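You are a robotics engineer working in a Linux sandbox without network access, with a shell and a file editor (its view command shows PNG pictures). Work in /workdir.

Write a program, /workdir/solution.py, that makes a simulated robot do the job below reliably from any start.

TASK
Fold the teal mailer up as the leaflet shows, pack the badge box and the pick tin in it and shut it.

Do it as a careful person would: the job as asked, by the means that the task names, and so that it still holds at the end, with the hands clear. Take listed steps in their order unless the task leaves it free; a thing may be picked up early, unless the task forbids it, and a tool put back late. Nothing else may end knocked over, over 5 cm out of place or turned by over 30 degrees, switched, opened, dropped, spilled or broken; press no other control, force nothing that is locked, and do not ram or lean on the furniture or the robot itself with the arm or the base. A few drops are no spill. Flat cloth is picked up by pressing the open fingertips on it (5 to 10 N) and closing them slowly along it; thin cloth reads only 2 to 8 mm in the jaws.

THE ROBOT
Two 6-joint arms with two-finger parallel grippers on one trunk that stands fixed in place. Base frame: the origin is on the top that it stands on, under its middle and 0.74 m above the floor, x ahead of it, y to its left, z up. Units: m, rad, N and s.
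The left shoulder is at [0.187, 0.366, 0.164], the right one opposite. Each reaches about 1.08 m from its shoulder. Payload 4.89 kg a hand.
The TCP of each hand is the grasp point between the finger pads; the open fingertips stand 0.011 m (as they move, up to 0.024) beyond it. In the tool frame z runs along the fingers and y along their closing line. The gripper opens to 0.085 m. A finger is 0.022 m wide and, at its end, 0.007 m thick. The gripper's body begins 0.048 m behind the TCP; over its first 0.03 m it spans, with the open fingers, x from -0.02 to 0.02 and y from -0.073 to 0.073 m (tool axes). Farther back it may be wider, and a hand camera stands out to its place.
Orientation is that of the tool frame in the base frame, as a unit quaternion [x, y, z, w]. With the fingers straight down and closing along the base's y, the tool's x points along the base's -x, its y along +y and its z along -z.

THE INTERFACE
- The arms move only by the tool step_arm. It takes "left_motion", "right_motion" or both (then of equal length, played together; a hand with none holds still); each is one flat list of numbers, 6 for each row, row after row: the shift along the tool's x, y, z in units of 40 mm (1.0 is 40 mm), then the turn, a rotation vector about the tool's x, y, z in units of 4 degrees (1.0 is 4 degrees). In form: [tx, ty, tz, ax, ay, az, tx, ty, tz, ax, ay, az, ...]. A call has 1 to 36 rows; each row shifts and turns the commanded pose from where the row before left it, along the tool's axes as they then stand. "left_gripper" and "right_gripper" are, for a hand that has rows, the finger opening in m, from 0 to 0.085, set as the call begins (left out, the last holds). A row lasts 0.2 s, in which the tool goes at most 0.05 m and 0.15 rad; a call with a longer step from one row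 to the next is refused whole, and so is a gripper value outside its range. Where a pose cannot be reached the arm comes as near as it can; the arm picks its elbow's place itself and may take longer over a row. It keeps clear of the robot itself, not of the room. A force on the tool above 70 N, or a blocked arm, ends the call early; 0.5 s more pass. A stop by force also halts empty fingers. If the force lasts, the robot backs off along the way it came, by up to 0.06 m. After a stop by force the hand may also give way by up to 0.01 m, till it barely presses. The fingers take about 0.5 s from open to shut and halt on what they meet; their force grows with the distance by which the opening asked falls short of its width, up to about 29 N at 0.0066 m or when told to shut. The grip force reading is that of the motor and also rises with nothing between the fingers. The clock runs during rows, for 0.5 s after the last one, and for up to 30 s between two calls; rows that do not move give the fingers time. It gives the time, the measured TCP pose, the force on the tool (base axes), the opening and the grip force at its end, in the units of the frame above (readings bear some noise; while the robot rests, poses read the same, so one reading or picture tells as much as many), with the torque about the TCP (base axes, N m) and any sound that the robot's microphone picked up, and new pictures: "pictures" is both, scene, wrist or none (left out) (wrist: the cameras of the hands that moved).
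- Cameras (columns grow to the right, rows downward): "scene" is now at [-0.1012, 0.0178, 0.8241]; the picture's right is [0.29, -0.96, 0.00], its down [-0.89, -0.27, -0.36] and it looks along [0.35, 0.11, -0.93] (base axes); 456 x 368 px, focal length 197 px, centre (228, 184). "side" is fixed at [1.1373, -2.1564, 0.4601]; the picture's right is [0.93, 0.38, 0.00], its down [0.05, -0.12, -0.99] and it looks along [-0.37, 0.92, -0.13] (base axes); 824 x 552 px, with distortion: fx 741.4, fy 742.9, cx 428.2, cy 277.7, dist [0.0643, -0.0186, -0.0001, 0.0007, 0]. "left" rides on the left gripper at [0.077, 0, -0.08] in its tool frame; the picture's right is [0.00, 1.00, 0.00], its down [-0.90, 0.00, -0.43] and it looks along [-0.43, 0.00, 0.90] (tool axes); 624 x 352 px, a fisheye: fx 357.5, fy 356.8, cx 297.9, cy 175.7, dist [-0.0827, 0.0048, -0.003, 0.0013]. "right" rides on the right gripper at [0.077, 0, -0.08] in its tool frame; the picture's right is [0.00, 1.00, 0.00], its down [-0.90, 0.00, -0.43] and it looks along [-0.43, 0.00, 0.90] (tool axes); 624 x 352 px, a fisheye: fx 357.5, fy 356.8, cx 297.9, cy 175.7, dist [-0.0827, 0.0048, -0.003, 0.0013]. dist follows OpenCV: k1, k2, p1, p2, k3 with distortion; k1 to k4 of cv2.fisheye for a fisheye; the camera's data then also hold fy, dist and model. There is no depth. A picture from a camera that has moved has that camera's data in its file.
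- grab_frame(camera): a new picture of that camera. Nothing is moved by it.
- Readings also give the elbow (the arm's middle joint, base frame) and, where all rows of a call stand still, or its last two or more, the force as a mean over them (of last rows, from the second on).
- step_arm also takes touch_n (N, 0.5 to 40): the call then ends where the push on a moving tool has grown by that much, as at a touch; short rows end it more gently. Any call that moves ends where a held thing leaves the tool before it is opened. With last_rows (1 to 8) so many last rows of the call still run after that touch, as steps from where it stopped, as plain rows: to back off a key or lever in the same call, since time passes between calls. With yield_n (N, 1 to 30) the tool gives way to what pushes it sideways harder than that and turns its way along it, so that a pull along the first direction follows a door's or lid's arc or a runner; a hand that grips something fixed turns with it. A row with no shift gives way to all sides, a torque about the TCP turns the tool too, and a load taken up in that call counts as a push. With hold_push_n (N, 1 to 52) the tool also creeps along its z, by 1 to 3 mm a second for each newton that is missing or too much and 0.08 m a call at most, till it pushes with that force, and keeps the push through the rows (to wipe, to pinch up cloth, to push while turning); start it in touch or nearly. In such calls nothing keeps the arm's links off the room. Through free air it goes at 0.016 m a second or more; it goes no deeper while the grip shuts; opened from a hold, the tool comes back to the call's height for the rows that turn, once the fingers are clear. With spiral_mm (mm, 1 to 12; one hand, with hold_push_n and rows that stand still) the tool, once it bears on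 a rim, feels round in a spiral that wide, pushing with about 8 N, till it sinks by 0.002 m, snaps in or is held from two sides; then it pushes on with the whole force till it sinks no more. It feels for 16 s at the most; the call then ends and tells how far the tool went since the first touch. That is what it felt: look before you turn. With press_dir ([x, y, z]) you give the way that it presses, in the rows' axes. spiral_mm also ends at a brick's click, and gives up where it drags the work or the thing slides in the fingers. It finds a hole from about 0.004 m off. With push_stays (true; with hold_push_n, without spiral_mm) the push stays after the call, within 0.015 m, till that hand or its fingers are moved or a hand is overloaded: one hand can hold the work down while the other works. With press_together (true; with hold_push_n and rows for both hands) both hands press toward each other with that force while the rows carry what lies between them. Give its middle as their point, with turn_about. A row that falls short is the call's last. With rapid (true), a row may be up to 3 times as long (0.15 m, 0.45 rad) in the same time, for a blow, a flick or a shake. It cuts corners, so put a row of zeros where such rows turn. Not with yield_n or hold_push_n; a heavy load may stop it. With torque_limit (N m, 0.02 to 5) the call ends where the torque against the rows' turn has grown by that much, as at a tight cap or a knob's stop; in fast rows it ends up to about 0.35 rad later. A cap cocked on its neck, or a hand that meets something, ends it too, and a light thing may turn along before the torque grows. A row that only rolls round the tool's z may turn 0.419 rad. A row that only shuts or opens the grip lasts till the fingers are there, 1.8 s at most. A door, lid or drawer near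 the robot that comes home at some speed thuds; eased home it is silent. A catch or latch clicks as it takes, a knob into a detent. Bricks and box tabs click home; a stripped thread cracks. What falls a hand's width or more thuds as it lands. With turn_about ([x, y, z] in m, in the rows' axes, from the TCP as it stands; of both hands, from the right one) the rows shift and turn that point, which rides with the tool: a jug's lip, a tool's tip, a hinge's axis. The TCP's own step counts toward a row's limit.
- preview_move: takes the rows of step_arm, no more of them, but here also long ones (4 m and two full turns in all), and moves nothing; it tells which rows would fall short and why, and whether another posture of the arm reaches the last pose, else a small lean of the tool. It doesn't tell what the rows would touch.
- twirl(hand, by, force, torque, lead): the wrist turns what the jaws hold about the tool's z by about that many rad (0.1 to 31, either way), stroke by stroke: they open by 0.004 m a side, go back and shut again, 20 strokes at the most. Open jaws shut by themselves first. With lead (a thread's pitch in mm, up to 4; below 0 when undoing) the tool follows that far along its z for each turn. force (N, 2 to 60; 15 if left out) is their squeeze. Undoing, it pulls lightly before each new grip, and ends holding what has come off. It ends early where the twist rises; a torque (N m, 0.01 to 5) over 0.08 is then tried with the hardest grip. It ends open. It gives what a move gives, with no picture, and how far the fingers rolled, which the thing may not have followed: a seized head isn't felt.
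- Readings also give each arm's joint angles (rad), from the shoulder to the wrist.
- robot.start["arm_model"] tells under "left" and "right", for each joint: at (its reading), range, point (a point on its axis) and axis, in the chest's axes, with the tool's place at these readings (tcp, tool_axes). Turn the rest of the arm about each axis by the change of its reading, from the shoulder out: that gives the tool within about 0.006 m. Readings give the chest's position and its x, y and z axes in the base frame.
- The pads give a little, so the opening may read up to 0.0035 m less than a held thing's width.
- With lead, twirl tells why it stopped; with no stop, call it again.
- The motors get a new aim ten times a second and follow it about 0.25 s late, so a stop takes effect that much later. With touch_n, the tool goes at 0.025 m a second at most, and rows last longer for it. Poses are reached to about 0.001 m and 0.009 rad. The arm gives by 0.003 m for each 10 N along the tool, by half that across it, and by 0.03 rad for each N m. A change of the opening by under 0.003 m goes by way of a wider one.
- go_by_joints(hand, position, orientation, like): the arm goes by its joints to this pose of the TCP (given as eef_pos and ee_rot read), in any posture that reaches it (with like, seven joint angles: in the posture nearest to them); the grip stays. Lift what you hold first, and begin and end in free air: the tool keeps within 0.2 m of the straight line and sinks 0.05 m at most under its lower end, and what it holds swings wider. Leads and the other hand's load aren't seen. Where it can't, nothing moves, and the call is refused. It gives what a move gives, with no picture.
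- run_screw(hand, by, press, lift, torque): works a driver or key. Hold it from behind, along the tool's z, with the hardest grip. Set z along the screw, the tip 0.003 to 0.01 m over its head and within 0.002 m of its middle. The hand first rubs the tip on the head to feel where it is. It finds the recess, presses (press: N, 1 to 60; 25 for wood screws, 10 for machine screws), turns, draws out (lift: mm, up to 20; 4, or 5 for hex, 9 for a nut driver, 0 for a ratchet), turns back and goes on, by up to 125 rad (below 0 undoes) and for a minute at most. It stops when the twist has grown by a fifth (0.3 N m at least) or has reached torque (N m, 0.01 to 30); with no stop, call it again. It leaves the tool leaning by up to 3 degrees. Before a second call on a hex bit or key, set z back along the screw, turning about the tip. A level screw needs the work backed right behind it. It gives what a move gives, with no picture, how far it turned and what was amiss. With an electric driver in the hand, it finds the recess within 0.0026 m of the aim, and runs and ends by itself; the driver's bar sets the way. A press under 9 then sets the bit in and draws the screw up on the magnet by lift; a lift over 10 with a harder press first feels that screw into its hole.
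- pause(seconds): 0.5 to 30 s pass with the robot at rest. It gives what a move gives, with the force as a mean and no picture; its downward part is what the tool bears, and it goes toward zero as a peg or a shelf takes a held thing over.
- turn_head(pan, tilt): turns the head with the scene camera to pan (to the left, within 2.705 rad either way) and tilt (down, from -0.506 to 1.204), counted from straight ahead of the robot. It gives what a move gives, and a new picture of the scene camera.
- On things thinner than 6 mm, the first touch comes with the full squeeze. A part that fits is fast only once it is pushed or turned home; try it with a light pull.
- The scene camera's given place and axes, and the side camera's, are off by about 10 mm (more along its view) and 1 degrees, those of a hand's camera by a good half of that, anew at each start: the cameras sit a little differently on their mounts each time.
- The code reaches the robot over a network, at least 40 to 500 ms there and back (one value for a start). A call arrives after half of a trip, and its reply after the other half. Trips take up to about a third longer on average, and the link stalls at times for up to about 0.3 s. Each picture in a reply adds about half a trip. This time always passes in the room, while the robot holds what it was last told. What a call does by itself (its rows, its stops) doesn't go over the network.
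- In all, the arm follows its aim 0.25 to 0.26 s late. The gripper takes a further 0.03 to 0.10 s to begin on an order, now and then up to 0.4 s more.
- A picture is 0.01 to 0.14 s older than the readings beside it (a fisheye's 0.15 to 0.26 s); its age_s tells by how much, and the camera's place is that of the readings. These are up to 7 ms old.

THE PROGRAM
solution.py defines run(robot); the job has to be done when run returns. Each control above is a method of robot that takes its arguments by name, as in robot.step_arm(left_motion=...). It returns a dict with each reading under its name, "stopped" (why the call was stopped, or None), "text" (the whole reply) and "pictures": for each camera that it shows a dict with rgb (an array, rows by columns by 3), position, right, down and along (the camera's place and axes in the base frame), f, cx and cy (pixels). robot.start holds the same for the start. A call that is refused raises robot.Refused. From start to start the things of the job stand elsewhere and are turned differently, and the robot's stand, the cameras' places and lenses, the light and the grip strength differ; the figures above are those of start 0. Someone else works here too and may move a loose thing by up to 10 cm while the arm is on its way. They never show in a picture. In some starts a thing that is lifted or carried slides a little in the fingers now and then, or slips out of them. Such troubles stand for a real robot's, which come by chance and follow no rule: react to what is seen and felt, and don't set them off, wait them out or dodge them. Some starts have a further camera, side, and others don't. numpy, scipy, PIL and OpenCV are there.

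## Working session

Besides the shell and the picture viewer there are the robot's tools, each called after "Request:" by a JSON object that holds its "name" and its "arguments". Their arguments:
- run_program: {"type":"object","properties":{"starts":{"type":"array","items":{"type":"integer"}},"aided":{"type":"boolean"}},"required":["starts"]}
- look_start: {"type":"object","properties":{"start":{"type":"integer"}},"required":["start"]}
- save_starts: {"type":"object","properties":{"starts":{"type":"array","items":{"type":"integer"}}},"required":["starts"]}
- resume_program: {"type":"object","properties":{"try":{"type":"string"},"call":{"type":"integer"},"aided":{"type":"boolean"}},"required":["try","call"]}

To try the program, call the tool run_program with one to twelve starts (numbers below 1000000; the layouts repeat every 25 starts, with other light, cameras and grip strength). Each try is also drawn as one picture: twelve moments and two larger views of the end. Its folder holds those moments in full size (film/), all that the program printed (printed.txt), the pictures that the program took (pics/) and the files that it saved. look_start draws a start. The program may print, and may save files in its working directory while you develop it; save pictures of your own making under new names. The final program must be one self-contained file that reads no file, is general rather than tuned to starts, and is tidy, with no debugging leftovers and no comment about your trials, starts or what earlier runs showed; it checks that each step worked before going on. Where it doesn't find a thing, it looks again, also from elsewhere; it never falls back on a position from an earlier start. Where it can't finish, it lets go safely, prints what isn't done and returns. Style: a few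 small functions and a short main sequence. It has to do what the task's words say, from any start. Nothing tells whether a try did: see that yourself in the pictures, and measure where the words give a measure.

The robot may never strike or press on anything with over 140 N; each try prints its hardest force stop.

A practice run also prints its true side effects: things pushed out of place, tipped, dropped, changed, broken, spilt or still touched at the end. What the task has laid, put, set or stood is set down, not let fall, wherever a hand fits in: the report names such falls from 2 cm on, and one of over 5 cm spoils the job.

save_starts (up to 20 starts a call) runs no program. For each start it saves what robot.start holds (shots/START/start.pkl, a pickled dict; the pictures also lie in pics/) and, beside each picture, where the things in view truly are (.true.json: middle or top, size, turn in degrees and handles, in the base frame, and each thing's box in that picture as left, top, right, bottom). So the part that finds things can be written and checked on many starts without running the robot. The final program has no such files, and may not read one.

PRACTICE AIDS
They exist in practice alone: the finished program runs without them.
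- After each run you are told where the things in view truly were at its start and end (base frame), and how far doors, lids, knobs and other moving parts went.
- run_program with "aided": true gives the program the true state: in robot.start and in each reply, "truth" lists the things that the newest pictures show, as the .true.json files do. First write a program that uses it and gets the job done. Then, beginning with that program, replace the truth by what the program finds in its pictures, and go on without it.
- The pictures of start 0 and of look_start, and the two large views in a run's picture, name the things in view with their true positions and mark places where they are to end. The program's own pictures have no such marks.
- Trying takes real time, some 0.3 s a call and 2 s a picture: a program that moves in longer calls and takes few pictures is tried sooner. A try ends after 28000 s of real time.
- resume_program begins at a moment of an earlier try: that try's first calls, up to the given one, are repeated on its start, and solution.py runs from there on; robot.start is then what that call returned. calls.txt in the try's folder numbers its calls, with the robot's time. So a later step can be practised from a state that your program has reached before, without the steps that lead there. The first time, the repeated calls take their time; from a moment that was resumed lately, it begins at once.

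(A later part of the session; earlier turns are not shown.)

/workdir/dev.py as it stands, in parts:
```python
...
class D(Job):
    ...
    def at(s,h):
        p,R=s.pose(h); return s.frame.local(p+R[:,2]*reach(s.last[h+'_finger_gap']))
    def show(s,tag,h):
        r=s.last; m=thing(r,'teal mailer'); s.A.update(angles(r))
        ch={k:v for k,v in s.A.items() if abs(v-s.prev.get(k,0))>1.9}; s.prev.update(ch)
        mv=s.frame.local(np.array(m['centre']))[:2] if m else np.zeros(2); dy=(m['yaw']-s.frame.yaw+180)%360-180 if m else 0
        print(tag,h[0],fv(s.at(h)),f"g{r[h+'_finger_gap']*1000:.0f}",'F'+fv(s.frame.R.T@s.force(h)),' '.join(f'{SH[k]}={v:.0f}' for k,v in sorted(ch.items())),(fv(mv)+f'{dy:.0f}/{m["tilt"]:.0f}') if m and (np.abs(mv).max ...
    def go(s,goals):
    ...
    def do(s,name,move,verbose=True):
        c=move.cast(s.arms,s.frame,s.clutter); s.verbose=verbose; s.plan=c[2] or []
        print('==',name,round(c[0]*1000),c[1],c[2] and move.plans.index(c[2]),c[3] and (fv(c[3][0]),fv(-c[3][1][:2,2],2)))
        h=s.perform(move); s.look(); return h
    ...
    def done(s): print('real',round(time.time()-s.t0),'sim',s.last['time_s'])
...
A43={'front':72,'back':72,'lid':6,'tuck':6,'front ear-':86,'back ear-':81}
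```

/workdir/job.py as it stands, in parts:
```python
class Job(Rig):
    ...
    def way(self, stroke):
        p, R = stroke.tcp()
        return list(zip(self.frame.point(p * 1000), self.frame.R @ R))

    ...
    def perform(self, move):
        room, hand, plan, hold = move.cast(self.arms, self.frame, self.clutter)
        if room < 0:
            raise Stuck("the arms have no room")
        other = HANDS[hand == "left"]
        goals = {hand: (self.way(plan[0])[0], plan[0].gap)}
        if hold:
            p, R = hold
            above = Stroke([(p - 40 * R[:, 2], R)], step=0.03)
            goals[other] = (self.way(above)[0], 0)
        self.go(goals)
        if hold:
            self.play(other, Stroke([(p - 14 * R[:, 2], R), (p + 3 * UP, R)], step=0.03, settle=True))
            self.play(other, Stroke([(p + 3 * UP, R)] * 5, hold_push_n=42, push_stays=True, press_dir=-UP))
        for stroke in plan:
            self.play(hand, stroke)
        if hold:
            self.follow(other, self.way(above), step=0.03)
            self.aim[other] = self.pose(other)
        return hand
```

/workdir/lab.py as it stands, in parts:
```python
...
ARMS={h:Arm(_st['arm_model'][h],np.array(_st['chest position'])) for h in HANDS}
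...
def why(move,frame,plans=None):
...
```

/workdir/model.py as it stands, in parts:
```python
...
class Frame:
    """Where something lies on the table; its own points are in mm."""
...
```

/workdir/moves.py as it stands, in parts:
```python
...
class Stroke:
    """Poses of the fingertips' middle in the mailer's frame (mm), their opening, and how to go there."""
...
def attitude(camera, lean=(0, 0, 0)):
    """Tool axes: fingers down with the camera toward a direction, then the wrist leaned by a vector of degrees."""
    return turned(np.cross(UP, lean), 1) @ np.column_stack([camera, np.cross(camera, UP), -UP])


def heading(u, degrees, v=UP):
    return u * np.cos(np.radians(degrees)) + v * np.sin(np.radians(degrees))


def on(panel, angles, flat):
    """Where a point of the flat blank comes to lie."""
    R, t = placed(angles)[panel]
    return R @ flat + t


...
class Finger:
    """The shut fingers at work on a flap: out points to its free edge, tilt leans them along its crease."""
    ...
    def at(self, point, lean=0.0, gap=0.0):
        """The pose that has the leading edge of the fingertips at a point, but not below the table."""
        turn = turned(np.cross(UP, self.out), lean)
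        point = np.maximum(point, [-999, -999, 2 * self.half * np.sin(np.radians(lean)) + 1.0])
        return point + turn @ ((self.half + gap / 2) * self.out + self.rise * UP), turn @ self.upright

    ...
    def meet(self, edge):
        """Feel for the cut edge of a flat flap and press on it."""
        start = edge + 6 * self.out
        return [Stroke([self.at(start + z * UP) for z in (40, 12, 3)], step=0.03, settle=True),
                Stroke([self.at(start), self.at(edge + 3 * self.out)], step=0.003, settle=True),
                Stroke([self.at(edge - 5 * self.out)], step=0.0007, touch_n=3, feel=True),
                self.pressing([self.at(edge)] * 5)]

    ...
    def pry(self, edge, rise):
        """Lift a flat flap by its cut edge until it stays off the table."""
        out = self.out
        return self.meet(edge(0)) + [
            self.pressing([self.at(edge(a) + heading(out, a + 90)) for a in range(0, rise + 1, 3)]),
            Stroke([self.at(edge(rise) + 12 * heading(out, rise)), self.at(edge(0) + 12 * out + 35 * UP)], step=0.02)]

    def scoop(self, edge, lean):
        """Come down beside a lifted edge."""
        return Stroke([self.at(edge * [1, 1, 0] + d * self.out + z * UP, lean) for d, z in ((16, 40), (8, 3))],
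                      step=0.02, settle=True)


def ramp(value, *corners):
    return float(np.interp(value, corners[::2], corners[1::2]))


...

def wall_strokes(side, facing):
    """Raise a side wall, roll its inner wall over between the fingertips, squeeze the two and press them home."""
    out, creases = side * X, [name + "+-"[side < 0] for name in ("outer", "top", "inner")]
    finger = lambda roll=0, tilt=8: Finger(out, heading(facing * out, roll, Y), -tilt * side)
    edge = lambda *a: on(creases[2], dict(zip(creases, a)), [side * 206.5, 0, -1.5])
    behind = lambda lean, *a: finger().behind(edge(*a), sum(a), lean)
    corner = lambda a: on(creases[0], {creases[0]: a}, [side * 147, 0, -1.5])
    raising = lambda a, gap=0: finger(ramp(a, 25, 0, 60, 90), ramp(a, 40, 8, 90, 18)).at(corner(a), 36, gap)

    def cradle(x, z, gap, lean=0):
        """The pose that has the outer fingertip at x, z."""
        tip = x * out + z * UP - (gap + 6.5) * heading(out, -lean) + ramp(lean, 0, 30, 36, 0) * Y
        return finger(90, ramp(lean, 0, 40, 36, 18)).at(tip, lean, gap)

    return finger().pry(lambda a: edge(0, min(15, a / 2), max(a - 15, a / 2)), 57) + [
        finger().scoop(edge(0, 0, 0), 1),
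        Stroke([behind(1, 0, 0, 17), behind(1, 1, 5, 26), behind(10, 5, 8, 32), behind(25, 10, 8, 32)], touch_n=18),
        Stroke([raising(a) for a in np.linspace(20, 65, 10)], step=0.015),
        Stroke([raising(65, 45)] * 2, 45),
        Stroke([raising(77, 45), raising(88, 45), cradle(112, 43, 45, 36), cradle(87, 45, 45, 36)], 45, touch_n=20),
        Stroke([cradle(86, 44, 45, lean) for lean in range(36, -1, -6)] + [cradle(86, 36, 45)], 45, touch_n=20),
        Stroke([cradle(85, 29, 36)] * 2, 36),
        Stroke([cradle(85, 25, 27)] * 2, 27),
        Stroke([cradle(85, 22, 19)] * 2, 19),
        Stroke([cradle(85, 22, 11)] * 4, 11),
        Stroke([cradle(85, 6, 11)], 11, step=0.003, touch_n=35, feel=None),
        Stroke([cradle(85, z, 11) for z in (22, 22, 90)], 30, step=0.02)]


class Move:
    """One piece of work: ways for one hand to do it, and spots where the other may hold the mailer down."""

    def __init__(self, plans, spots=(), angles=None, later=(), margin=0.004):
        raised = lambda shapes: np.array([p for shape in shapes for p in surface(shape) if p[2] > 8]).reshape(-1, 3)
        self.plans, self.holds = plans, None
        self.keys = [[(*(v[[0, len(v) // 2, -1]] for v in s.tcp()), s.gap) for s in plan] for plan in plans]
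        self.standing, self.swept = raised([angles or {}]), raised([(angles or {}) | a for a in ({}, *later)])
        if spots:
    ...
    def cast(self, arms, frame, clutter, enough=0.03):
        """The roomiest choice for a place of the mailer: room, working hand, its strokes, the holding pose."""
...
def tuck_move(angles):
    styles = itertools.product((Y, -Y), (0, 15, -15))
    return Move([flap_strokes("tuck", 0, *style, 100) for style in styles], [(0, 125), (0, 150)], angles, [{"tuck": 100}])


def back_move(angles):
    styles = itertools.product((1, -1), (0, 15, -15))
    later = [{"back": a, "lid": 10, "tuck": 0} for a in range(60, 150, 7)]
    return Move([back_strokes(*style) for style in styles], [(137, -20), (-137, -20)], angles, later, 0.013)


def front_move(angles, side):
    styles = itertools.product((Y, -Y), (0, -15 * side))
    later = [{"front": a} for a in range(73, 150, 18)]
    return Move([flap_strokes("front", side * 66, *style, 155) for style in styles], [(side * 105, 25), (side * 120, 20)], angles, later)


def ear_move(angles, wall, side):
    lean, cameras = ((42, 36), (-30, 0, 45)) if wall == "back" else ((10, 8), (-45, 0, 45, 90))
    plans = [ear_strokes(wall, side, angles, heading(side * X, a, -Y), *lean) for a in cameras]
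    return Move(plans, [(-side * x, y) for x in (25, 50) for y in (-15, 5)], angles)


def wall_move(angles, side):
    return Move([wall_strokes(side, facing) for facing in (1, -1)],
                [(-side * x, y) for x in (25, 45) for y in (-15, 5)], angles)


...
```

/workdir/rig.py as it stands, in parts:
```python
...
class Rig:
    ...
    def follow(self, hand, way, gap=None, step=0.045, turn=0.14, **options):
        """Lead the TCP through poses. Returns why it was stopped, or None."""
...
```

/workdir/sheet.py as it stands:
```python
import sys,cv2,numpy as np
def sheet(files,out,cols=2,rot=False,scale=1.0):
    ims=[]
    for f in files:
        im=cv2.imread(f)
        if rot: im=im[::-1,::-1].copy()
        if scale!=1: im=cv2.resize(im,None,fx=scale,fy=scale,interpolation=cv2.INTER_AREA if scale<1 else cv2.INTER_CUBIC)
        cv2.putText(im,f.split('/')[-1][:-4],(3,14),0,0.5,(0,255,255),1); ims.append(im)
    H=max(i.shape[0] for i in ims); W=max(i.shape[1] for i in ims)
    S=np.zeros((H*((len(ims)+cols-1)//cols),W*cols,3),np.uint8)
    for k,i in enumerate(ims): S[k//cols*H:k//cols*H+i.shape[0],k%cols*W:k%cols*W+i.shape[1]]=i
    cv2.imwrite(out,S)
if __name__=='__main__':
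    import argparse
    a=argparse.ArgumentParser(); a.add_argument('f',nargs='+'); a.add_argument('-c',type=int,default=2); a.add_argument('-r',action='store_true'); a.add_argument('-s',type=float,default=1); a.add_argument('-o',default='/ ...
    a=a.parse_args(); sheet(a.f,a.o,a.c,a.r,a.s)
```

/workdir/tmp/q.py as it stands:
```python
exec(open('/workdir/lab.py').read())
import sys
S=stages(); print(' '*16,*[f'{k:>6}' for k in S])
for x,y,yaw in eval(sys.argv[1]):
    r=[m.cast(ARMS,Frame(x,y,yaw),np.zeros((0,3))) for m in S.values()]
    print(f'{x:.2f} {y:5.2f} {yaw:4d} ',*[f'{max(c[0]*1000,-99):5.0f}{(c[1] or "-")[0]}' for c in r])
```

Request:
{"name": "run_program", "arguments": {"starts": [4,27], "aided": true}}

```text
start 4: the program ran to its end; ended at 139 s after 85 calls; force stops 0; side effects: mailer lid is still touched; picture: runs/045_start4/film.png
truly, at the start (base frame, m): teal mailer middle [0.301, 0.001, 0.002], turned 112.0 degrees; badge box middle [0.221, -0.269, 0.009], turned -117.0 degrees; teal mailer inside top [0.297, 0.0, 0.003], turned 112.0 degrees; pick tin middle [0.378, 0.355, 0.008], turned -39.0 degrees; teal mailer left inner wall middle [0.369, -0.163, 0.002], turned to 0.0 degrees (shut 90.0, open 0.0); teal mailer left front ear middle [0.415, -0.063, 0.002], turned to -0.0 degrees (shut 90.0, open 0.0); teal mailer left wall top middle [0.357, -0.133, 0.002], turned to 0.0 degrees (shut 90.0, open 0.0); teal mailer left outer wall middle [0.344, -0.103, 0.002], turned to -0.0 degrees (shut 90.0, open 0.0); teal mailer left back ear middle [0.266, -0.124, 0.002], turned to 0.0 degrees (shut 90.0, open 0.0); teal mailer front wall middle [0.377, 0.033, 0.002], turned to 0.0 degrees (shut 90.0, open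 0.0)
truly, at the end (base frame, m): teal mailer middle [0.306, 0.002, 0.002], turned 112.0 degrees; badge box middle [0.221, -0.269, 0.009], turned -117.0 degrees; teal mailer inside top [0.302, 0.001, 0.003], turned 112.0 degrees; pick tin middle [0.378, 0.355, 0.008], turned -39.0 degrees; teal mailer back wall middle [0.23, -0.028, 0.001], turned to -0.2 degrees (shut 90.0, open 0.0); teal mailer lid middle [0.155, -0.058, 0.001], turned to 0.2 degrees (shut 90.0, open 0.0); teal mailer tuck flap middle [0.084, -0.087, 0.002], turned to -0.0 degrees (shut 90.0, open 0.0); teal mailer left lid wing middle [0.19, -0.145, 0.002], turned to 0.9 degrees (shut 90.0, open 0.0); teal mailer left back ear middle [0.27, -0.123, 0.002], turned to 0.5 degrees (shut 90.0, open 0.0); teal mailer right lid wing middle [0.12, 0.029, 0.002], turned to 0.4 degrees (shut 90.0, open 0.0); teal mailer right back ear middle [0.193, 0.068, 0.002], turned to 0.4 degrees (shut 90.0, open 0.0); teal mailer left outer wall middle [0.348, -0.103, 0.002], turned to 0.0 degrees (shut 90.0, open 0.0); teal mailer right outer wall middle [0.264, 0.107, 0.002], turned to -0.0 degrees (shut 90.0, open 0.0); teal mailer left wall top middle [0.361, -0.133, 0.002], turned to -0.0 degrees (shut 90.0, open 0.0); teal mailer right wall top middle [0.252, 0.138, 0.002], turned to -0.0 degrees (shut 90.0, open 0.0); teal mailer front wall middle [0.382, 0.033, 0.002], turned to 0.0 degrees (shut 90.0, open 0.0)
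truly, parts that move: teal mailer left inner wall turns from 90 (shut) to 0 (open) degrees: 0 at the start, 0 to 0 on the way, 0 at the end; teal mailer left front ear turns from 90 (shut) to 0 (open) degrees: -0 at the start, -0 to -0 on the way, -0 at the end; teal mailer left wall top turns from 90 (shut) to 0 (open) degrees: 0 at the start, 0 to 0 on the way, -0 at the end; teal mailer left outer wall turns from 90 (shut) to 0 (open) degrees: -0 at the start, -0 to -0 on the way, 0 at the end; teal mailer left back ear turns from 90 (shut) to 0 (open) degrees: 0 at the start, 0 to 0.5 on the way, 0.5 at the end; teal mailer front wall turns from 90 (shut) to 0 (open) degrees: 0 at the start, 0 to 0 on the way, 0 at the end; teal mailer back wall turns from 90 (shut) to 0 (open) degrees: -0 at the start, -0.2 to -0 on the way, -0.2 at the end; teal mailer lid turns from 90 (shut) to 0 (open) degrees: -0 at the start, -0 to 0.2 on the way, 0.2 at the end
M (0.301 0.001) 112.3  t=0
0.009672942664600247 left 1
16 0.3 touch (265.9 -0.2) press (264.0 0.1) (16 0) 0.1 lift (262.8 8.1) (14 1) 9.0
16 1.0 touch (263.8 1.7) press (250.1 2.1) (-1 1) -0.0 lift (233.8 9.4) (-0 -0) -0.0
16 1.7 STUCK the left hand felt nothing
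22 0.3 touch (263.9 -0.3) press (261.7 -0.0) (19 0) 0.3 lift (260.5 8.2) (20 1) 9.5
22 1.0 touch (261.6 1.5) press (261.0 1.2) (21 0) 0.5 lift (259.7 10.6) (20 2) 10.5
22 1.7 touch (261.1 0.8) press (260.6 1.6) (21 1) 0.6 lift (259.3 10.0) (19 1) 9.9
16 0.3 touch (261.2 0.7) press (260.8 0.8) (16 0) 0.2 lift (259.7 8.8) (14 0) 9.2
16 1.0 touch (260.8 0.8) press (260.7 0.9) (16 -0) 0.2 lift (259.5 9.2) (15 -0) 9.4
16 1.7 touch (260.9 2.1) press (244.1 2.4) (0 0) -0.0 lift (227.5 10.6) (1 -0) -0.0
22 0.3 touch (260.8 0.3) press (260.8 0.5) (21 0) 0.4 lift (259.5 9.0) (21 1) 9.7
22 1.0 touch (260.8 1.6) press (239.4 2.2) (-1 -1) -0.0 lift (219.1 9.7) (-1 -0) -0.0
22 1.7 STUCK the left hand felt nothing
real 194 sim 139.4

start 27: the program ran to its end; ended at 141 s after 88 calls; force stops 0; side effects: mailer lid is still touched; picture: runs/045_start27/film.png
truly, at the start (base frame, m): teal mailer middle [0.337, 0.056, 0.002], turned 78.0 degrees; badge box middle [0.228, -0.35, 0.009], turned 106.0 degrees; teal mailer inside top [0.333, 0.056, 0.003], turned 78.0 degrees; pick tin middle [0.235, 0.315, 0.008], turned 58.0 degrees; teal mailer right inner wall middle [0.374, 0.23, 0.002], turned to 0.0 degrees (shut 90.0, open 0.0); teal mailer right wall top middle [0.368, 0.198, 0.002], turned to 0.0 degrees (shut 90.0, open 0.0); teal mailer right front ear middle [0.437, 0.139, 0.002], turned to -0.0 degrees (shut 90.0, open 0.0); teal mailer right outer wall middle [0.361, 0.166, 0.002], turned to -0.0 degrees (shut 90.0, open 0.0); teal mailer left front ear middle [0.394, -0.062, 0.002], turned to -0.0 degrees (shut 90.0, open 0.0); teal mailer right back ear middle [0.28, 0.173, 0.002], turned to 0.0 degrees (shut 90.0, open 0.0); teal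 mailer front wall middle [0.417, 0.038, 0.002], turned to 0.0 degrees (shut 90.0, open 0.0)
truly, at the end (base frame, m): teal mailer middle [0.341, 0.055, 0.002], turned 77.0 degrees; badge box middle [0.228, -0.35, 0.009], turned 106.0 degrees; teal mailer inside top [0.337, 0.056, 0.003], turned 77.0 degrees; pick tin middle [0.235, 0.315, 0.008], turned 58.0 degrees; teal mailer lid middle [0.183, 0.092, 0.001], turned to 0.2 degrees (shut 90.0, open 0.0); teal mailer back wall middle [0.261, 0.074, 0.001], turned to -0.2 degrees (shut 90.0, open 0.0); teal mailer tuck flap middle [0.109, 0.11, 0.002], turned to 0.4 degrees (shut 90.0, open 0.0); teal mailer left lid wing middle [0.161, 0.001, 0.002], turned to 1.0 degrees (shut 90.0, open 0.0); teal mailer left back ear middle [0.239, -0.027, 0.002], turned to 0.8 degrees (shut 90.0, open 0.0); teal mailer right lid wing middle [0.204, 0.183, 0.002], turned to 0.4 degrees (shut 90.0, open 0.0); teal mailer right back ear middle [0.287, 0.173, 0.002], turned to 0.4 degrees (shut 90.0, open 0.0); teal mailer left outer wall middle [0.315, -0.055, 0.002], turned to 0.0 degrees (shut 90.0, open 0.0); teal mailer right outer wall middle [0.367, 0.165, 0.002], turned to -0.0 degrees (shut 90.0, open 0.0); teal mailer left wall top middle [0.308, -0.087, 0.002], turned to -0.0 degrees (shut 90.0, open 0.0); teal mailer right wall top middle [0.375, 0.197, 0.002], turned to -0.0 degrees (shut 90.0, open 0.0); teal mailer front wall middle [0.421, 0.036, 0.002], turned to 0.0 degrees (shut 90.0, open 0.0)
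truly, parts that move: teal mailer right inner wall turns from 90 (shut) to 0 (open) degrees: 0 at the start, 0 to 0 on the way, 0 at the end; teal mailer right wall top turns from 90 (shut) to 0 (open) degrees: 0 at the start, 0 to 0 on the way, -0 at the end; teal mailer right front ear turns from 90 (shut) to 0 (open) degrees: -0 at the start, -0 to -0 on the way, -0 at the end; teal mailer right outer wall turns from 90 (shut) to 0 (open) degrees: -0 at the start, -0 to -0 on the way, -0 at the end; teal mailer left front ear turns from 90 (shut) to 0 (open) degrees: -0 at the start, -0 to -0 on the way, -0 at the end; teal mailer right back ear turns from 90 (shut) to 0 (open) degrees: 0 at the start, 0 to 0.4 on the way, 0.4 at the end; teal mailer front wall turns from 90 (shut) to 0 (open) degrees: 0 at the start, 0 to 0 on the way, 0 at the end; teal mailer tuck flap turns from 90 (shut) to 0 (open) degrees: -0 at the start, -0.1 to 7.8 on the way, 0.4 at the end
M (0.337 0.056) 77.8  t=0
0.021090608185100654 left 0
16 0.3 touch (265.8 0.4) press (264.7 0.1) (17 4) -0.1 lift (264.1 7.2) (13 0) 7.5
16 1.0 touch (264.8 0.8) press (264.5 0.6) (17 3) -0.1 lift (263.4 7.9) (13 -0) 7.8
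16 1.7 touch (264.1 1.5) press (264.0 1.4) (14 3) -0.1 lift (263.2 8.2) (14 1) 7.5
22 0.3 touch (264.2 -0.0) press (263.2 -0.0) (21 4) -0.1 lift (262.4 7.1) (19 1) 7.4
22 1.0 touch (263.1 0.7) press (262.8 1.1) (20 5) -0.1 lift (261.7 7.0) (19 0) 7.0
22 1.7 touch (262.5 2.4) press (262.3 2.0) (20 4) -0.1 lift (261.0 9.0) (21 1) 7.8
16 0.3 touch (262.3 -0.0) press (262.2 -0.0) (14 3) -0.1 lift (261.5 7.1) (16 1) 7.8
16 1.0 touch (262.2 0.8) press (262.1 1.0) (16 2) -0.1 lift (261.4 8.3) (16 -1) 7.8
16 1.7 touch (262.4 1.7) press (261.9 1.9) (15 3) -0.1 lift (261.2 8.2) (15 0) 6.9
22 0.3 touch (262.4 -0.0) press (262.1 -0.2) (21 5) -0.1 lift (261.0 7.1) (20 0) 7.4
22 1.0 touch (261.8 0.6) press (261.7 0.4) (22 4) -0.1 lift (261.0 7.3) (22 0) 7.2
22 1.7 touch (261.8 1.6) press (261.4 1.1) (22 4) -0.1 lift (260.4 8.1) (19 1) 7.5
real 185 sim 141.3
```

```bash
cd /workdir; sed -i 's/2 \* self.half \* np.sin(np.radians(lean)) + 1.0\]/2 * self.half * np.sin(np.radians(lean)) + 0.2]/' moves.py; grep -n "np.maximum(point" moves.py
cat > solution.py <<'E'
exec(open('/workdir/dev.py').read())
def run(robot):
  x=D(robot); x.wrist=True
  try:
    x.do('tuck',tuck_move(x.angles),False)
    x.do('back',back_move(x.angles),False)
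    x.wrist=False
    x.do('front',front_move(x.angles,-1),False)
    x.do('eb-',ear_move(x.angles,'back',-1),False)
    x.do('ef-',ear_move(x.angles,'front',-1),False)
    x.shots=(9,10,11,13,15)
    x.do('w-',wall_move(x.angles,-1))
  except Stuck as e: print('STUCK',e)
  x.done()
E
```

```text
46:        point = np.maximum(point, [-999, -999, 2 * self.half * np.sin(np.radians(lean)) + 0.2])
```

Request:
{"name": "run_program", "arguments": {"starts": [4], "aided": true}}

```text
start 4: the program ran to its end; ended at 231 s after 147 calls; force stops 0; side effects: mailer is still touched; mailer left inner is still touched; picture: runs/046_start4/film.png
truly, at the start (base frame, m): teal mailer middle [0.301, 0.001, 0.002], turned 112.0 degrees; badge box middle [0.221, -0.269, 0.009], turned -117.0 degrees; teal mailer inside top [0.297, 0.0, 0.003], turned 112.0 degrees; pick tin middle [0.378, 0.355, 0.008], turned -39.0 degrees; teal mailer left inner wall middle [0.369, -0.163, 0.002], turned to 0.0 degrees (shut 90.0, open 0.0); teal mailer left front ear middle [0.415, -0.063, 0.002], turned to -0.0 degrees (shut 90.0, open 0.0); teal mailer left wall top middle [0.357, -0.133, 0.002], turned to 0.0 degrees (shut 90.0, open 0.0); teal mailer left outer wall middle [0.344, -0.103, 0.002], turned to -0.0 degrees (shut 90.0, open 0.0); teal mailer left back ear middle [0.266, -0.124, 0.002], turned to 0.0 degrees (shut 90.0, open 0.0); teal mailer front wall middle [0.377, 0.033, 0.002], turned to 0.0 degrees (shut 90.0, open 0.0)
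truly, at the end (base frame, m): teal mailer middle [0.305, 0.001, 0.002], turned 113.0 degrees; badge box middle [0.221, -0.269, 0.009], turned -117.0 degrees; teal mailer inside top [0.302, 0.0, 0.003], turned 113.0 degrees; pick tin middle [0.378, 0.355, 0.008], turned -39.0 degrees; teal mailer left inner wall middle [0.331, -0.058, 0.069], turned to 39.3 degrees (shut 90.0, open 0.0); teal mailer left wall top middle [0.343, -0.087, 0.061], turned to 55.4 degrees (shut 90.0, open 0.0); teal mailer left back ear middle [0.299, -0.092, 0.036], turned to 82.7 degrees (shut 90.0, open 0.0); teal mailer left outer wall middle [0.341, -0.082, 0.03], turned to 75.7 degrees (shut 90.0, open 0.0); teal mailer right outer wall middle [0.261, 0.105, 0.002], turned to 0.5 degrees (shut 90.0, open 0.0); teal mailer right front ear middle [0.324, 0.121, 0.027], turned to -0.9 degrees (shut 90.0, open 0.0); teal mailer front wall middle [0.364, 0.026, 0.028], turned to 67.2 degrees (shut 90.0, open 0.0); teal mailer left lid wing middle [0.258, -0.121, 0.105], turned to -0.3 degrees (shut 90.0, open 0.0); teal mailer left front ear middle [0.376, -0.057, 0.036], turned to 86.6 degrees (shut 90.0, open 0.0); teal mailer right back ear middle [0.206, 0.071, 0.027], turned to -1.0 degrees (shut 90.0, open 0.0); teal mailer back wall middle [0.246, -0.024, 0.029], turned to 66.7 degrees (shut 90.0, open 0.0); teal mailer right wall top middle [0.248, 0.136, 0.002], turned to -0.3 degrees (shut 90.0, open 0.0)
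truly, parts that move: teal mailer left inner wall turns from 90 (shut) to 0 (open) degrees: 0 at the start, 0 to 52.4 on the way, 39.3 at the end; teal mailer left front ear turns from 90 (shut) to 0 (open) degrees: -0 at the start, -5.7 to 165 on the way, 86.6 at the end; teal mailer left wall top turns from 90 (shut) to 0 (open) degrees: 0 at the start, -0.1 to 67 on the way, 55.4 at the end; teal mailer left outer wall turns from 90 (shut) to 0 (open) degrees: -0 at the start, -0.2 to 99.7 on the way, 75.7 at the end; teal mailer left back ear turns from 90 (shut) to 0 (open) degrees: 0 at the start, -1.1 to 153.9 on the way, 82.7 at the end; teal mailer front wall turns from 90 (shut) to 0 (open) degrees: 0 at the start, 0 to 138.7 on the way, 67.2 at the end; teal mailer back wall turns from 90 (shut) to 0 (open) degrees: -0 at the start, -0.2 to 136.9 on the way, 66.7 at the end; teal mailer lid turns from 90 (shut) to 0 (open) degrees: -0 at the start, -0 to 17.4 on the way, 5.9 at the end
M (0.301 0.001) 112.3  t=0
== tuck 10 left 1 ('(0 125 10)', '(-0.39 -0.39)')
M (0.304 0.002) 112.4 tuck=46 t=44
== back 30 right 3 ('(137 -20 10)', '(0.39 -0.39)')
M (0.305 0.003) 112.5 B=78 lid=6 tuck=6 t=92
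== front 30 left 0 ('(-120 20 10)', '(-0.54 0.00)')
M (0.304 0.001) 113.0 B=78 F=82 lid=6 tuck=6 t=142
== eb- 30 right 0 ('(50 -15 3)', '(-0.00 -0.00)')
M (0.304 0.001) 113.0 B=73 eB-=81 F=69 lid=6 tuck=6 t=162
== ef- 18 right 0 ('(25 -15 6)', '(0.29 -0.00)')
M (0.304 0.001) 112.9 B=73 eB-=81 F=72 eF-=87 lid=6 tuck=6 t=180
== w- 30 right 0 ('(45 -15 6)', '(0.29 -0.00)')
H l (45 -15 5) g0 F(8 6 43)  
0 r (-223 -1 4) g0 F(-0 0 -0)  
1 r (-220 -0 1) g0 F(0 -1 0)  
2 r (-217 1 1) g0 F(-0 -0 -0)  
3 r (-217 0 1) g0 F(-16 1 1)  
4 r (-186 -0 52) g0 F(-3 1 1) i-=52 t-=12 
5 r (-228 2 36) g0 F(-1 -0 0) i-=22 t-=-0 
6 r (-225 -1 4) g0 F(-0 -0 -1)  
7 r (-190 0 39) g0 F(-0 0 -1) i-=36 o-=8 t-=6 
8 r (-118 -0 58) g0 F(-1 1 2) i-=27 o-=64 t-=3 
9 r (-137 -1 44) g45 F(-0 -0 0)  
10 r (-72 0 61) g48 F(-3 1 2) B=71 eB-=126 eF-=126 i-=31 o-=100 t-=9 
11 r (-63 30 46) g51 F(1 3 7) B=67 eB-=115 F=68 eF-=116 i-=47 t-=45 
12 r (-68 30 42) g46 F(-6 6 18) eB-=103 eF-=104 i-=42 o-=93 t-=61 
13 r (-71 30 38) g45 F(-2 7 14) eB-=98 eF-=99 o-=90 t-=66 
14 r (-75 30 35) g45 F(1 7 14) eB-=89 eF-=90 i-=45 o-=87 
15 r (-77 29 36) g44 F(9 7 21) eF-=88 
16 r (-77 30 37) g39 F(-0 4 11) eF-=91 
17 r (-80 31 76) g30 F(-0 -0 1) eB-=82 eF-=87 i-=40 o-=74 t-=56 
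STUCK the right hand stopped in row 2 (right hand): the held thing left the tool; the commanded pose is now the
real 362 sim 231.3
```

```bash
cd /workdir; python3 sheet.py -c 2 -s 1 runs/046_start4/shot{09,10,11,13}{left,right}.png
```

```text
(no output)
```

View /workdir/tmp/s.png

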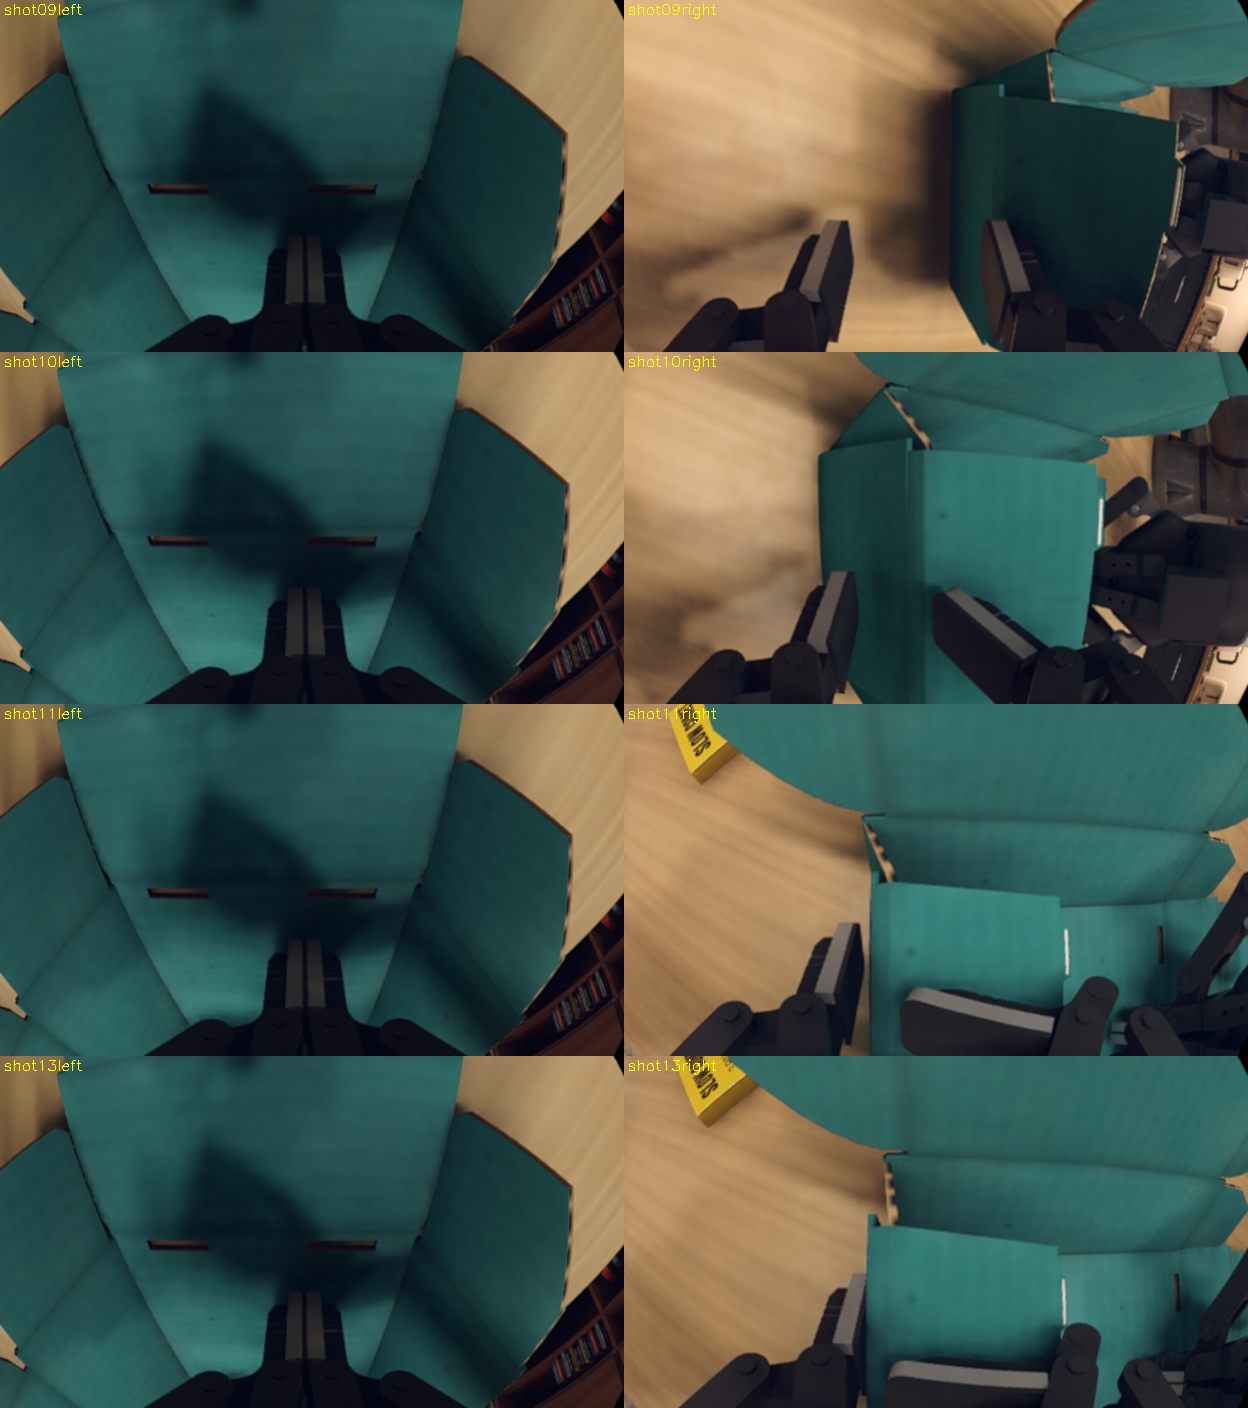

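```bash
cd /workdir; python3 - <<'E'
s=open('moves.py').read()
a=s.index('def wall_strokes'); b=s.index('class Move:')
new='''def wall_strokes(side, facing):
    """Raise a side wall and roll its inner wall over and down with the shut fingers."""
    out, creases = side * X, [name + "+-"[side < 0] for name in ("outer", "top", "inner")]
    finger = Finger(out, facing * out, -8 * side)
    spot = lambda x, *a: on(creases[2 * (x > 149)], dict(zip(creases, a)), [side * x, 0, -1.5])
    behind = lambda lean, *a: finger.behind(spot(206.5, *a), sum(a), lean)

    def rolling(lever, lean, *a):
        heel = 2 * finger.half * heading(out, -lean) * (sum(a) - 180 > lean)
        return finger.at(spot(149 + lever, *a) - heel, lean)

    roll = [(10, 20, 92, 3, 27), (20, 15, 97, 8, 35), (22, 10, 99, 20, 40), (26, 5, 99, 38, 42), (14, -3, 97, 50, 43),
            (20, -8, 94, 65, 45), (30, -12, 92, 72, 60), (41, -12, 90, 75, 75), (48, -12, 88, 75, 90), (51, -12, 86, 78, 100),
            (52, -12, 86, 80, 108)]
    return finger.pry(lambda a: spot(206.5, 0, min(15, a / 2), max(a - 15, a / 2)), 57) + [
        finger.scoop(spot(206.5), 1),
        Stroke([behind(1, 0, 0, 17), behind(1, 1, 5, 26), behind(10, 5, 8, 32), behind(25, 10, 8, 32)], touch_n=18),
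        Stroke([finger.at(spot(147, a), ramp(a, 40, 36, 88, 22)) for a in np.linspace(20, 88, 12)], step=0.015),
        *[Stroke([rolling(*r)], touch_n=20, feel=None) for r in roll],
        Stroke([rolling(*r) for r in roll[:4:-1]] + [finger.at(50 * out + 110 * UP)], step=0.015)]


'''
s=s[:a]+new+s[b:]
open('moves.py','w').write(s)
s=open('job.py').read()
s=s.replace('''            self.follow(other, self.way(above), step=0.03)''','''            self.follow(other, self.way(above), step=0.03)''')
open('job.py','w').write(s)
E
OMP_NUM_THREADS=1 python3 tmp/q.py '[(0.304,0.001,113),(0.34,0.06,78),(0.30,0.0,90)]'; grep -n grab_frame runs/046_start4/calls.txt | sed -n 6,9p
cat > solution.py <<'E'
exec(open('/workdir/dev.py').read())
def run(robot):
  x=D(robot,A43); x.shots=(12,15,19); x.shotcams=('right',)
  try:
    x.do('w-',wall_move(x.angles,-1))
  except Stuck as e: print('STUCK',e)
  x.done()
E
```

```text
                   tuck   back     f+     f-    ef1    eb1   ef-1   eb-1     w1    w-1
0.30  0.00  113     14l    30r    23r    30l    26l   -99-    17r    30r   -99-    -4r
0.34  0.06   78     25l    30l    30r    30l    17l    27l    26r   -99-    18l    -4r
0.30  0.00   90    -99-   -99-    23r    23l    26l   -99-    26r   -99-    18l    -4r
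77:77 141.8 s grab_frame
89:89 162.1 s grab_frame
101:101 180.1 s grab_frame
122:122 212.1 s grab_frame
```

```bash
cd /workdir; cat > tmp/w.py <<'E'
exec(open('/workdir/lab.py').read())
A={'front':72,'back':72,'lid':6,'tuck':6,'front ear-':86,'back ear-':81}
m=wall_move(A,-1); f=Frame(0.304,0.001,113); why(m,f); print(m.cast(ARMS,f,np.zeros((0,3)))[:2])
E
OMP_NUM_THREADS=1 python3 tmp/w.py
```

```text
left 0 nan 0 lim [120.  60.  39. 124.  78.   9.] roll [152. 166.] post 109 own 212
left 1 nan 0 lim [120.  60.  39. 124.  78. 147.] roll [-28. -14.] post 109 own 212
right 0 nan 0 lim [126.  95.  31. 140.  71.  56.] roll [-119.  -67.] post 170 own 179
right 1 nan 0 lim [126.  95.  31. 140.  71.  62.] roll [ 61. 113.] post 170 own 179
(np.float64(0.03), 'right')
```

Request:
{"name": "resume_program", "arguments": {"try": "046_start4", "call": 100, "aided": true}}

```text
start 4: the program ran to its end; ended at 227 s after 39 calls; force stops 1, the hardest at 70 N; side effects: mailer is still touched; picture: runs/047_start4/film.png
truly, at the start (base frame, m): teal mailer middle [0.301, 0.001, 0.002], turned 112.0 degrees; badge box middle [0.221, -0.269, 0.009], turned -117.0 degrees; teal mailer inside top [0.297, 0.0, 0.003], turned 112.0 degrees; pick tin middle [0.378, 0.355, 0.008], turned -39.0 degrees; teal mailer left inner wall middle [0.369, -0.163, 0.002], turned to 0.0 degrees (shut 90.0, open 0.0); teal mailer left front ear middle [0.415, -0.063, 0.002], turned to -0.0 degrees (shut 90.0, open 0.0); teal mailer left wall top middle [0.357, -0.133, 0.002], turned to 0.0 degrees (shut 90.0, open 0.0); teal mailer left outer wall middle [0.344, -0.103, 0.002], turned to -0.0 degrees (shut 90.0, open 0.0); teal mailer left back ear middle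 [0.266, -0.124, 0.002], turned to 0.0 degrees (shut 90.0, open 0.0); teal mailer front wall middle [0.377, 0.033, 0.002], turned to 0.0 degrees (shut 90.0, open 0.0)
truly, at the end (base frame, m): teal mailer middle [0.317, -0.03, 0.002], turned 111.0 degrees; badge box middle [0.221, -0.269, 0.009], turned -117.0 degrees; teal mailer inside top [0.313, -0.031, 0.003], turned 111.0 degrees; pick tin middle [0.378, 0.355, 0.008], turned -39.0 degrees; teal mailer right outer wall middle [0.276, 0.075, 0.002], turned to 0.6 degrees (shut 90.0, open 0.0); teal mailer right front ear middle [0.339, 0.089, 0.027], turned to -0.8 degrees (shut 90.0, open 0.0); teal mailer front wall middle [0.376, -0.007, 0.029], turned to 68.2 degrees (shut 90.0, open 0.0); teal mailer back wall middle [0.258, -0.053, 0.029], turned to 67.3 degrees (shut 90.0, open 0.0); teal mailer left front ear middle [0.385, -0.091, 0.036], turned to 86.3 degrees (shut 90.0, open 0.0); teal mailer right wall top middle [0.264, 0.106, 0.002], turned to -0.2 degrees (shut 90.0, open 0.0); teal mailer left inner wall middle [0.351, -0.118, 0.075], turned to 57.2 degrees (shut 90.0, open 0.0); teal mailer right back ear middle [0.22, 0.043, 0.027], turned to -1.1 degrees (shut 90.0, open 0.0); teal mailer left back ear middle [0.308, -0.123, 0.036], turned to 81.2 degrees (shut 90.0, open 0.0); teal mailer left outer wall middle [0.353, -0.123, 0.026], turned to 55.8 degrees (shut 90.0, open 0.0); teal mailer left wall top middle [0.36, -0.139, 0.054], turned to 28.8 degrees (shut 90.0, open 0.0); teal mailer right inner wall middle [0.253, 0.136, 0.003], turned to 0.3 degrees (shut 90.0, open 0.0)
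truly, parts that move: teal mailer left inner wall turns from 90 (shut) to 0 (open) degrees: 0 at the start, 0 to 103.9 on the way, 57.2 at the end; teal mailer left front ear turns from 90 (shut) to 0 (open) degrees: -0 at the start, -5.4 to 166 on the way, 86.3 at the end; teal mailer left wall top turns from 90 (shut) to 0 (open) degrees: 0 at the start, -0.1 to 56.4 on the way, 28.8 at the end; teal mailer left outer wall turns from 90 (shut) to 0 (open) degrees: -0 at the start, -0.2 to 100 on the way, 55.8 at the end; teal mailer left back ear turns from 90 (shut) to 0 (open) degrees: 0 at the start, -1.3 to 154.6 on the way, 81.2 at the end; teal mailer front wall turns from 90 (shut) to 0 (open) degrees: 0 at the start, 0 to 138.4 on the way, 68.2 at the end; teal mailer back wall turns from 90 (shut) to 0 (open) degrees: -0 at the start, -0.2 to 137.1 on the way, 67.3 at the end; teal mailer lid turns from 90 (shut) to 0 (open) degrees: -0 at the start, -0 to 17.3 on the way, 6.1 at the end
M (0.304 0.000) 113.0 B=74 eB-=81 F=72 eF-=87 lid=6 tuck=6 t=179
== w- 30 right 0 ('(25 -15 9)', '(0.54 -0.00)')
H l (25 -15 8) g0 F(2 4 43)  
0 r (-223 0 4) g0 F(-0 -1 -1)  
1 r (-220 -0 1) g0 F(-1 -1 0)  
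2 r (-217 0 1) g0 F(1 -0 0)  
3 r (-217 0 1) g0 F(-15 3 -0)  
4 r (-185 -1 52) g0 F(-2 -0 2) i-=52 t-=13 
5 r (-229 2 35) g0 F(-1 -1 -0) i-=22 t-=-0 
6 r (-226 0 4) g0 F(0 0 -0)  
7 r (-189 -0 38) g0 F(-0 0 0) i-=36 o-=8 t-=7 
8 r (-97 -1 63) g0 F(-1 -1 3) eB-=88 i-=23 o-=87 t-=2 
9 r (-87 -1 75) g0 F(-2 1 1) eB-=91 eF-=91 o-=91 t-=4 
10 r (-71 -0 79) g0 F(-2 -1 0) eB-=108 eF-=106 i-=36 o-=95 t-=9 
11 r (-62 -1 75) g0 F(-2 1 2) eB-=112 eF-=110 i-=49 t-=14 
12 r (-54 -0 68) g0 F(-2 -1 3) B=72 eB-=116 eF-=114 i-=52 o-=97 t-=26 
13 r (-45 -0 64) g0 F(-2 2 4) B=69 eB-=126 F=69 eF-=125 i-=50 o-=100 t-=34 
14 r (-42 -0 57) g0 F(1 -1 4) eB-=122 eF-=123 t-=53 
15 r (-40 -2 54) g0 F(0 -1 3) eB-=112 eF-=113 o-=97 t-=56 
16 r (-40 -2 51) g0 F(-0 -0 3) eB-=110 eF-=111 i-=57 
17 r (-41 -2 49) g0 F(1 -1 2) eB-=101 eF-=102 i-=66 o-=93 t-=52 
18 r (-49 -2 37) g0 F(2 -1 2) B=67 eB-=89 eF-=89 i-=95 o-=88 t-=50 
19 r (-50 -1 36) g0 F(6 -1 6) i-=104 t-=45 
20 r (-55 -2 31) g0 F(-0 -0 -0) eB-=82 eF-=86 i-=58 o-=56 t-=29 (-33 -0)-2/0
STUCK the right hand stopped in row 4 (left hand): the force on the tool passed its limit at 70 N (the readings
real 95 sim 227.1
```

```bash
cd /workdir; python3 sheet.py -c 2 -s 1 runs/047_start4/shot*.png runs/047_start4/film/1[01]*; tail -22 runs/047_start4/calls.txt | tr '\n' ';'
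```

```text
118 203.2 s step_arm;119 204.1 s go_by_joints;120 206.8 s step_arm;121 210.2 s step_arm;122 211.5 s step_arm;123 212.9 s step_arm;124 213.9 s step_arm;125 215.1 s step_arm;126 215.2 s grab_frame;127 215.3 s grab_frame;128 216.5 s step_arm;129 217.5 s step_arm;130 218.9 s step_arm;131 219.0 s grab_frame;132 219.2 s grab_frame;133 220.6 s step_arm;134 222.0 s step_arm;135 223.9 s step_arm;136 225.4 s step_arm;137 225.5 s grab_frame;138 225.7 s grab_frame;139 227.1 s step_arm;
```

View /workdir/tmp/s.png

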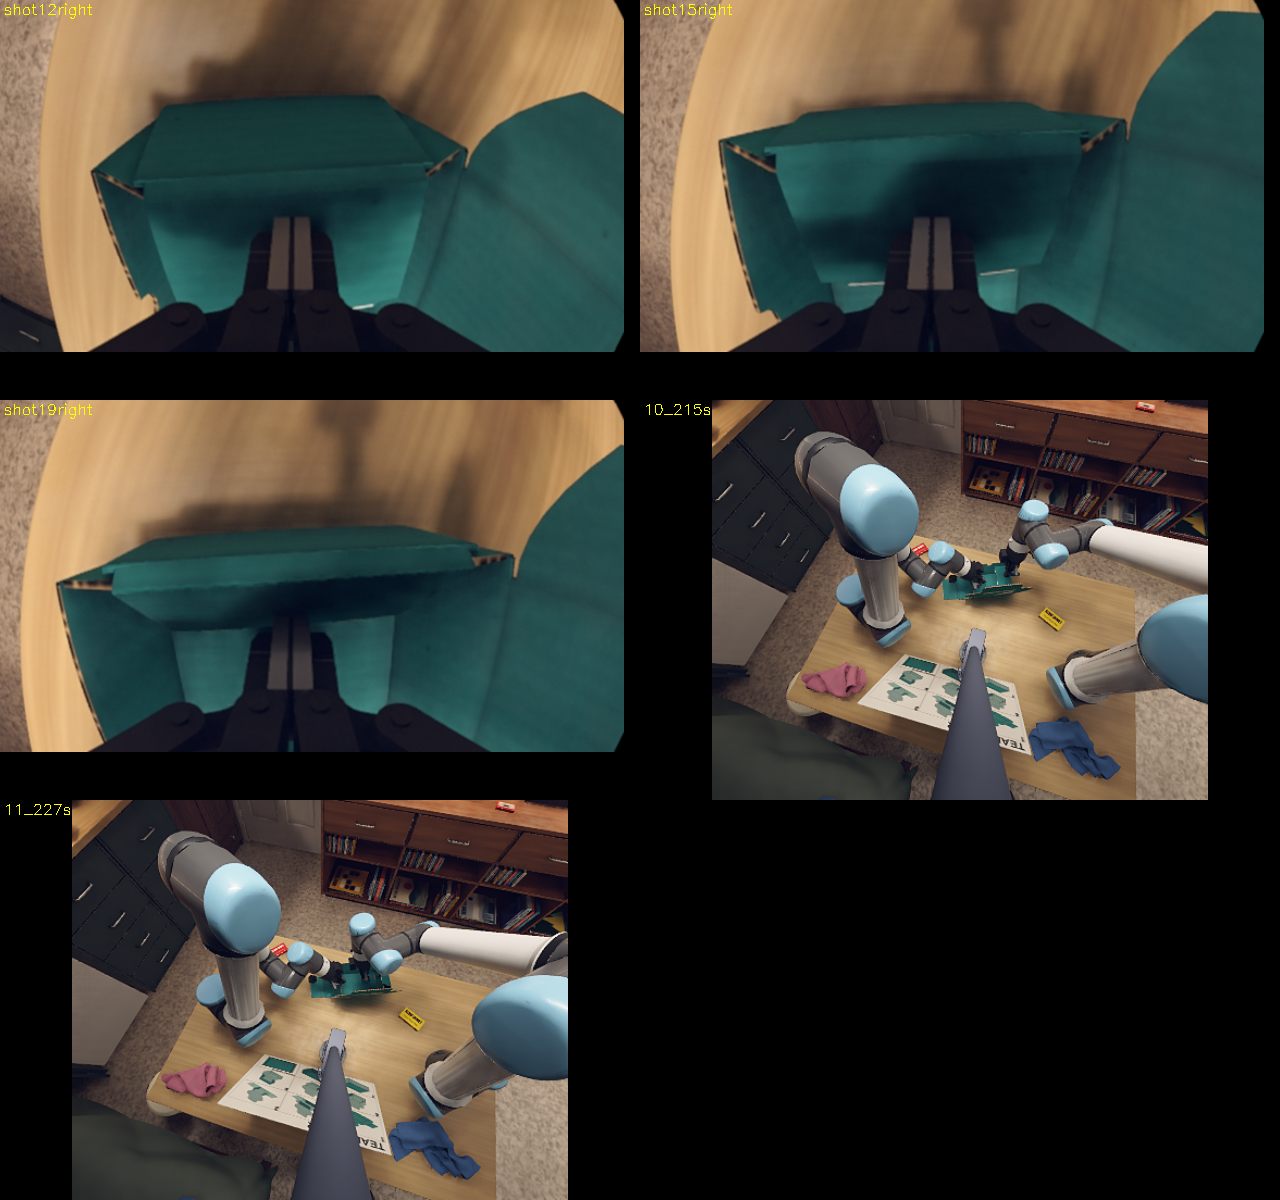

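```bash
cd /workdir; python3 - <<'E'
s=open('moves.py').read()
s=s.replace('''def wall_strokes(side, facing):''','''def square_strokes(side, facing):
    """Press on the top edges of two ears, which draws the front and back walls upright."""
    R, strokes = attitude(facing * side * X), []
    for wall, end in (("front", -1), ("back", 1)):
        ear = f"{wall} ear{'+-'[side < 0]}"
        edge = lambda a, z=0: (on(ear, {wall: a, ear: 86}, [side * 118, end * 98.5, 0]) - 6.5 * end * Y + z * UP, R)
        strokes += [Stroke([edge(62, 22), edge(62, 4)], step=0.03),
                    Stroke([edge(a) for a in (66, 74, 82, 90, 95)], touch_n=22, feel=None, dwell=2),
                    Stroke([edge(82, 2), edge(75, 25)], step=0.02)]
    return strokes


def wall_strokes(side, facing):''')
s=s.replace('''    return finger.pry(lambda a: spot(206.5, 0, min(15''','''    return square_strokes(side, facing) + finger.pry(lambda a: spot(206.5, 0, min(15''')
s=s.replace('''        Stroke([rolling(*r) for r in roll[:4:-1]] + [finger.at(50 * out + 110 * UP)], step=0.015)]''','''        Stroke([rolling(*roll[6]), finger.at(50 * out + 110 * UP)], step=0.015)]''')
s=s.replace('''[Stroke([self.at(start + z * UP) for z in (40, 12, 3)], step=0.03, settle=True),''','''[Stroke([self.at(start + z * UP) for z in (70, 12, 3)], step=0.03, settle=True),''')
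open('moves.py','w').write(s)
s=open('dev.py').read()
s=s.replace('''print(tag,h[0],''','''print(tag,h[0]+'!'*bool(r.get('stopped')),''')
open('dev.py','w').write(s)
E
cat > solution.py <<'E'
exec(open('/workdir/dev.py').read())
def run(robot):
  x=D(robot,A43); x.shots=(18,21,25); x.shotcams=('right',)
  try:
    x.do('w-',wall_move(x.angles,-1))
  except Stuck as e: print('STUCK',e)
  x.done()
E
```

```text
(no output)
```

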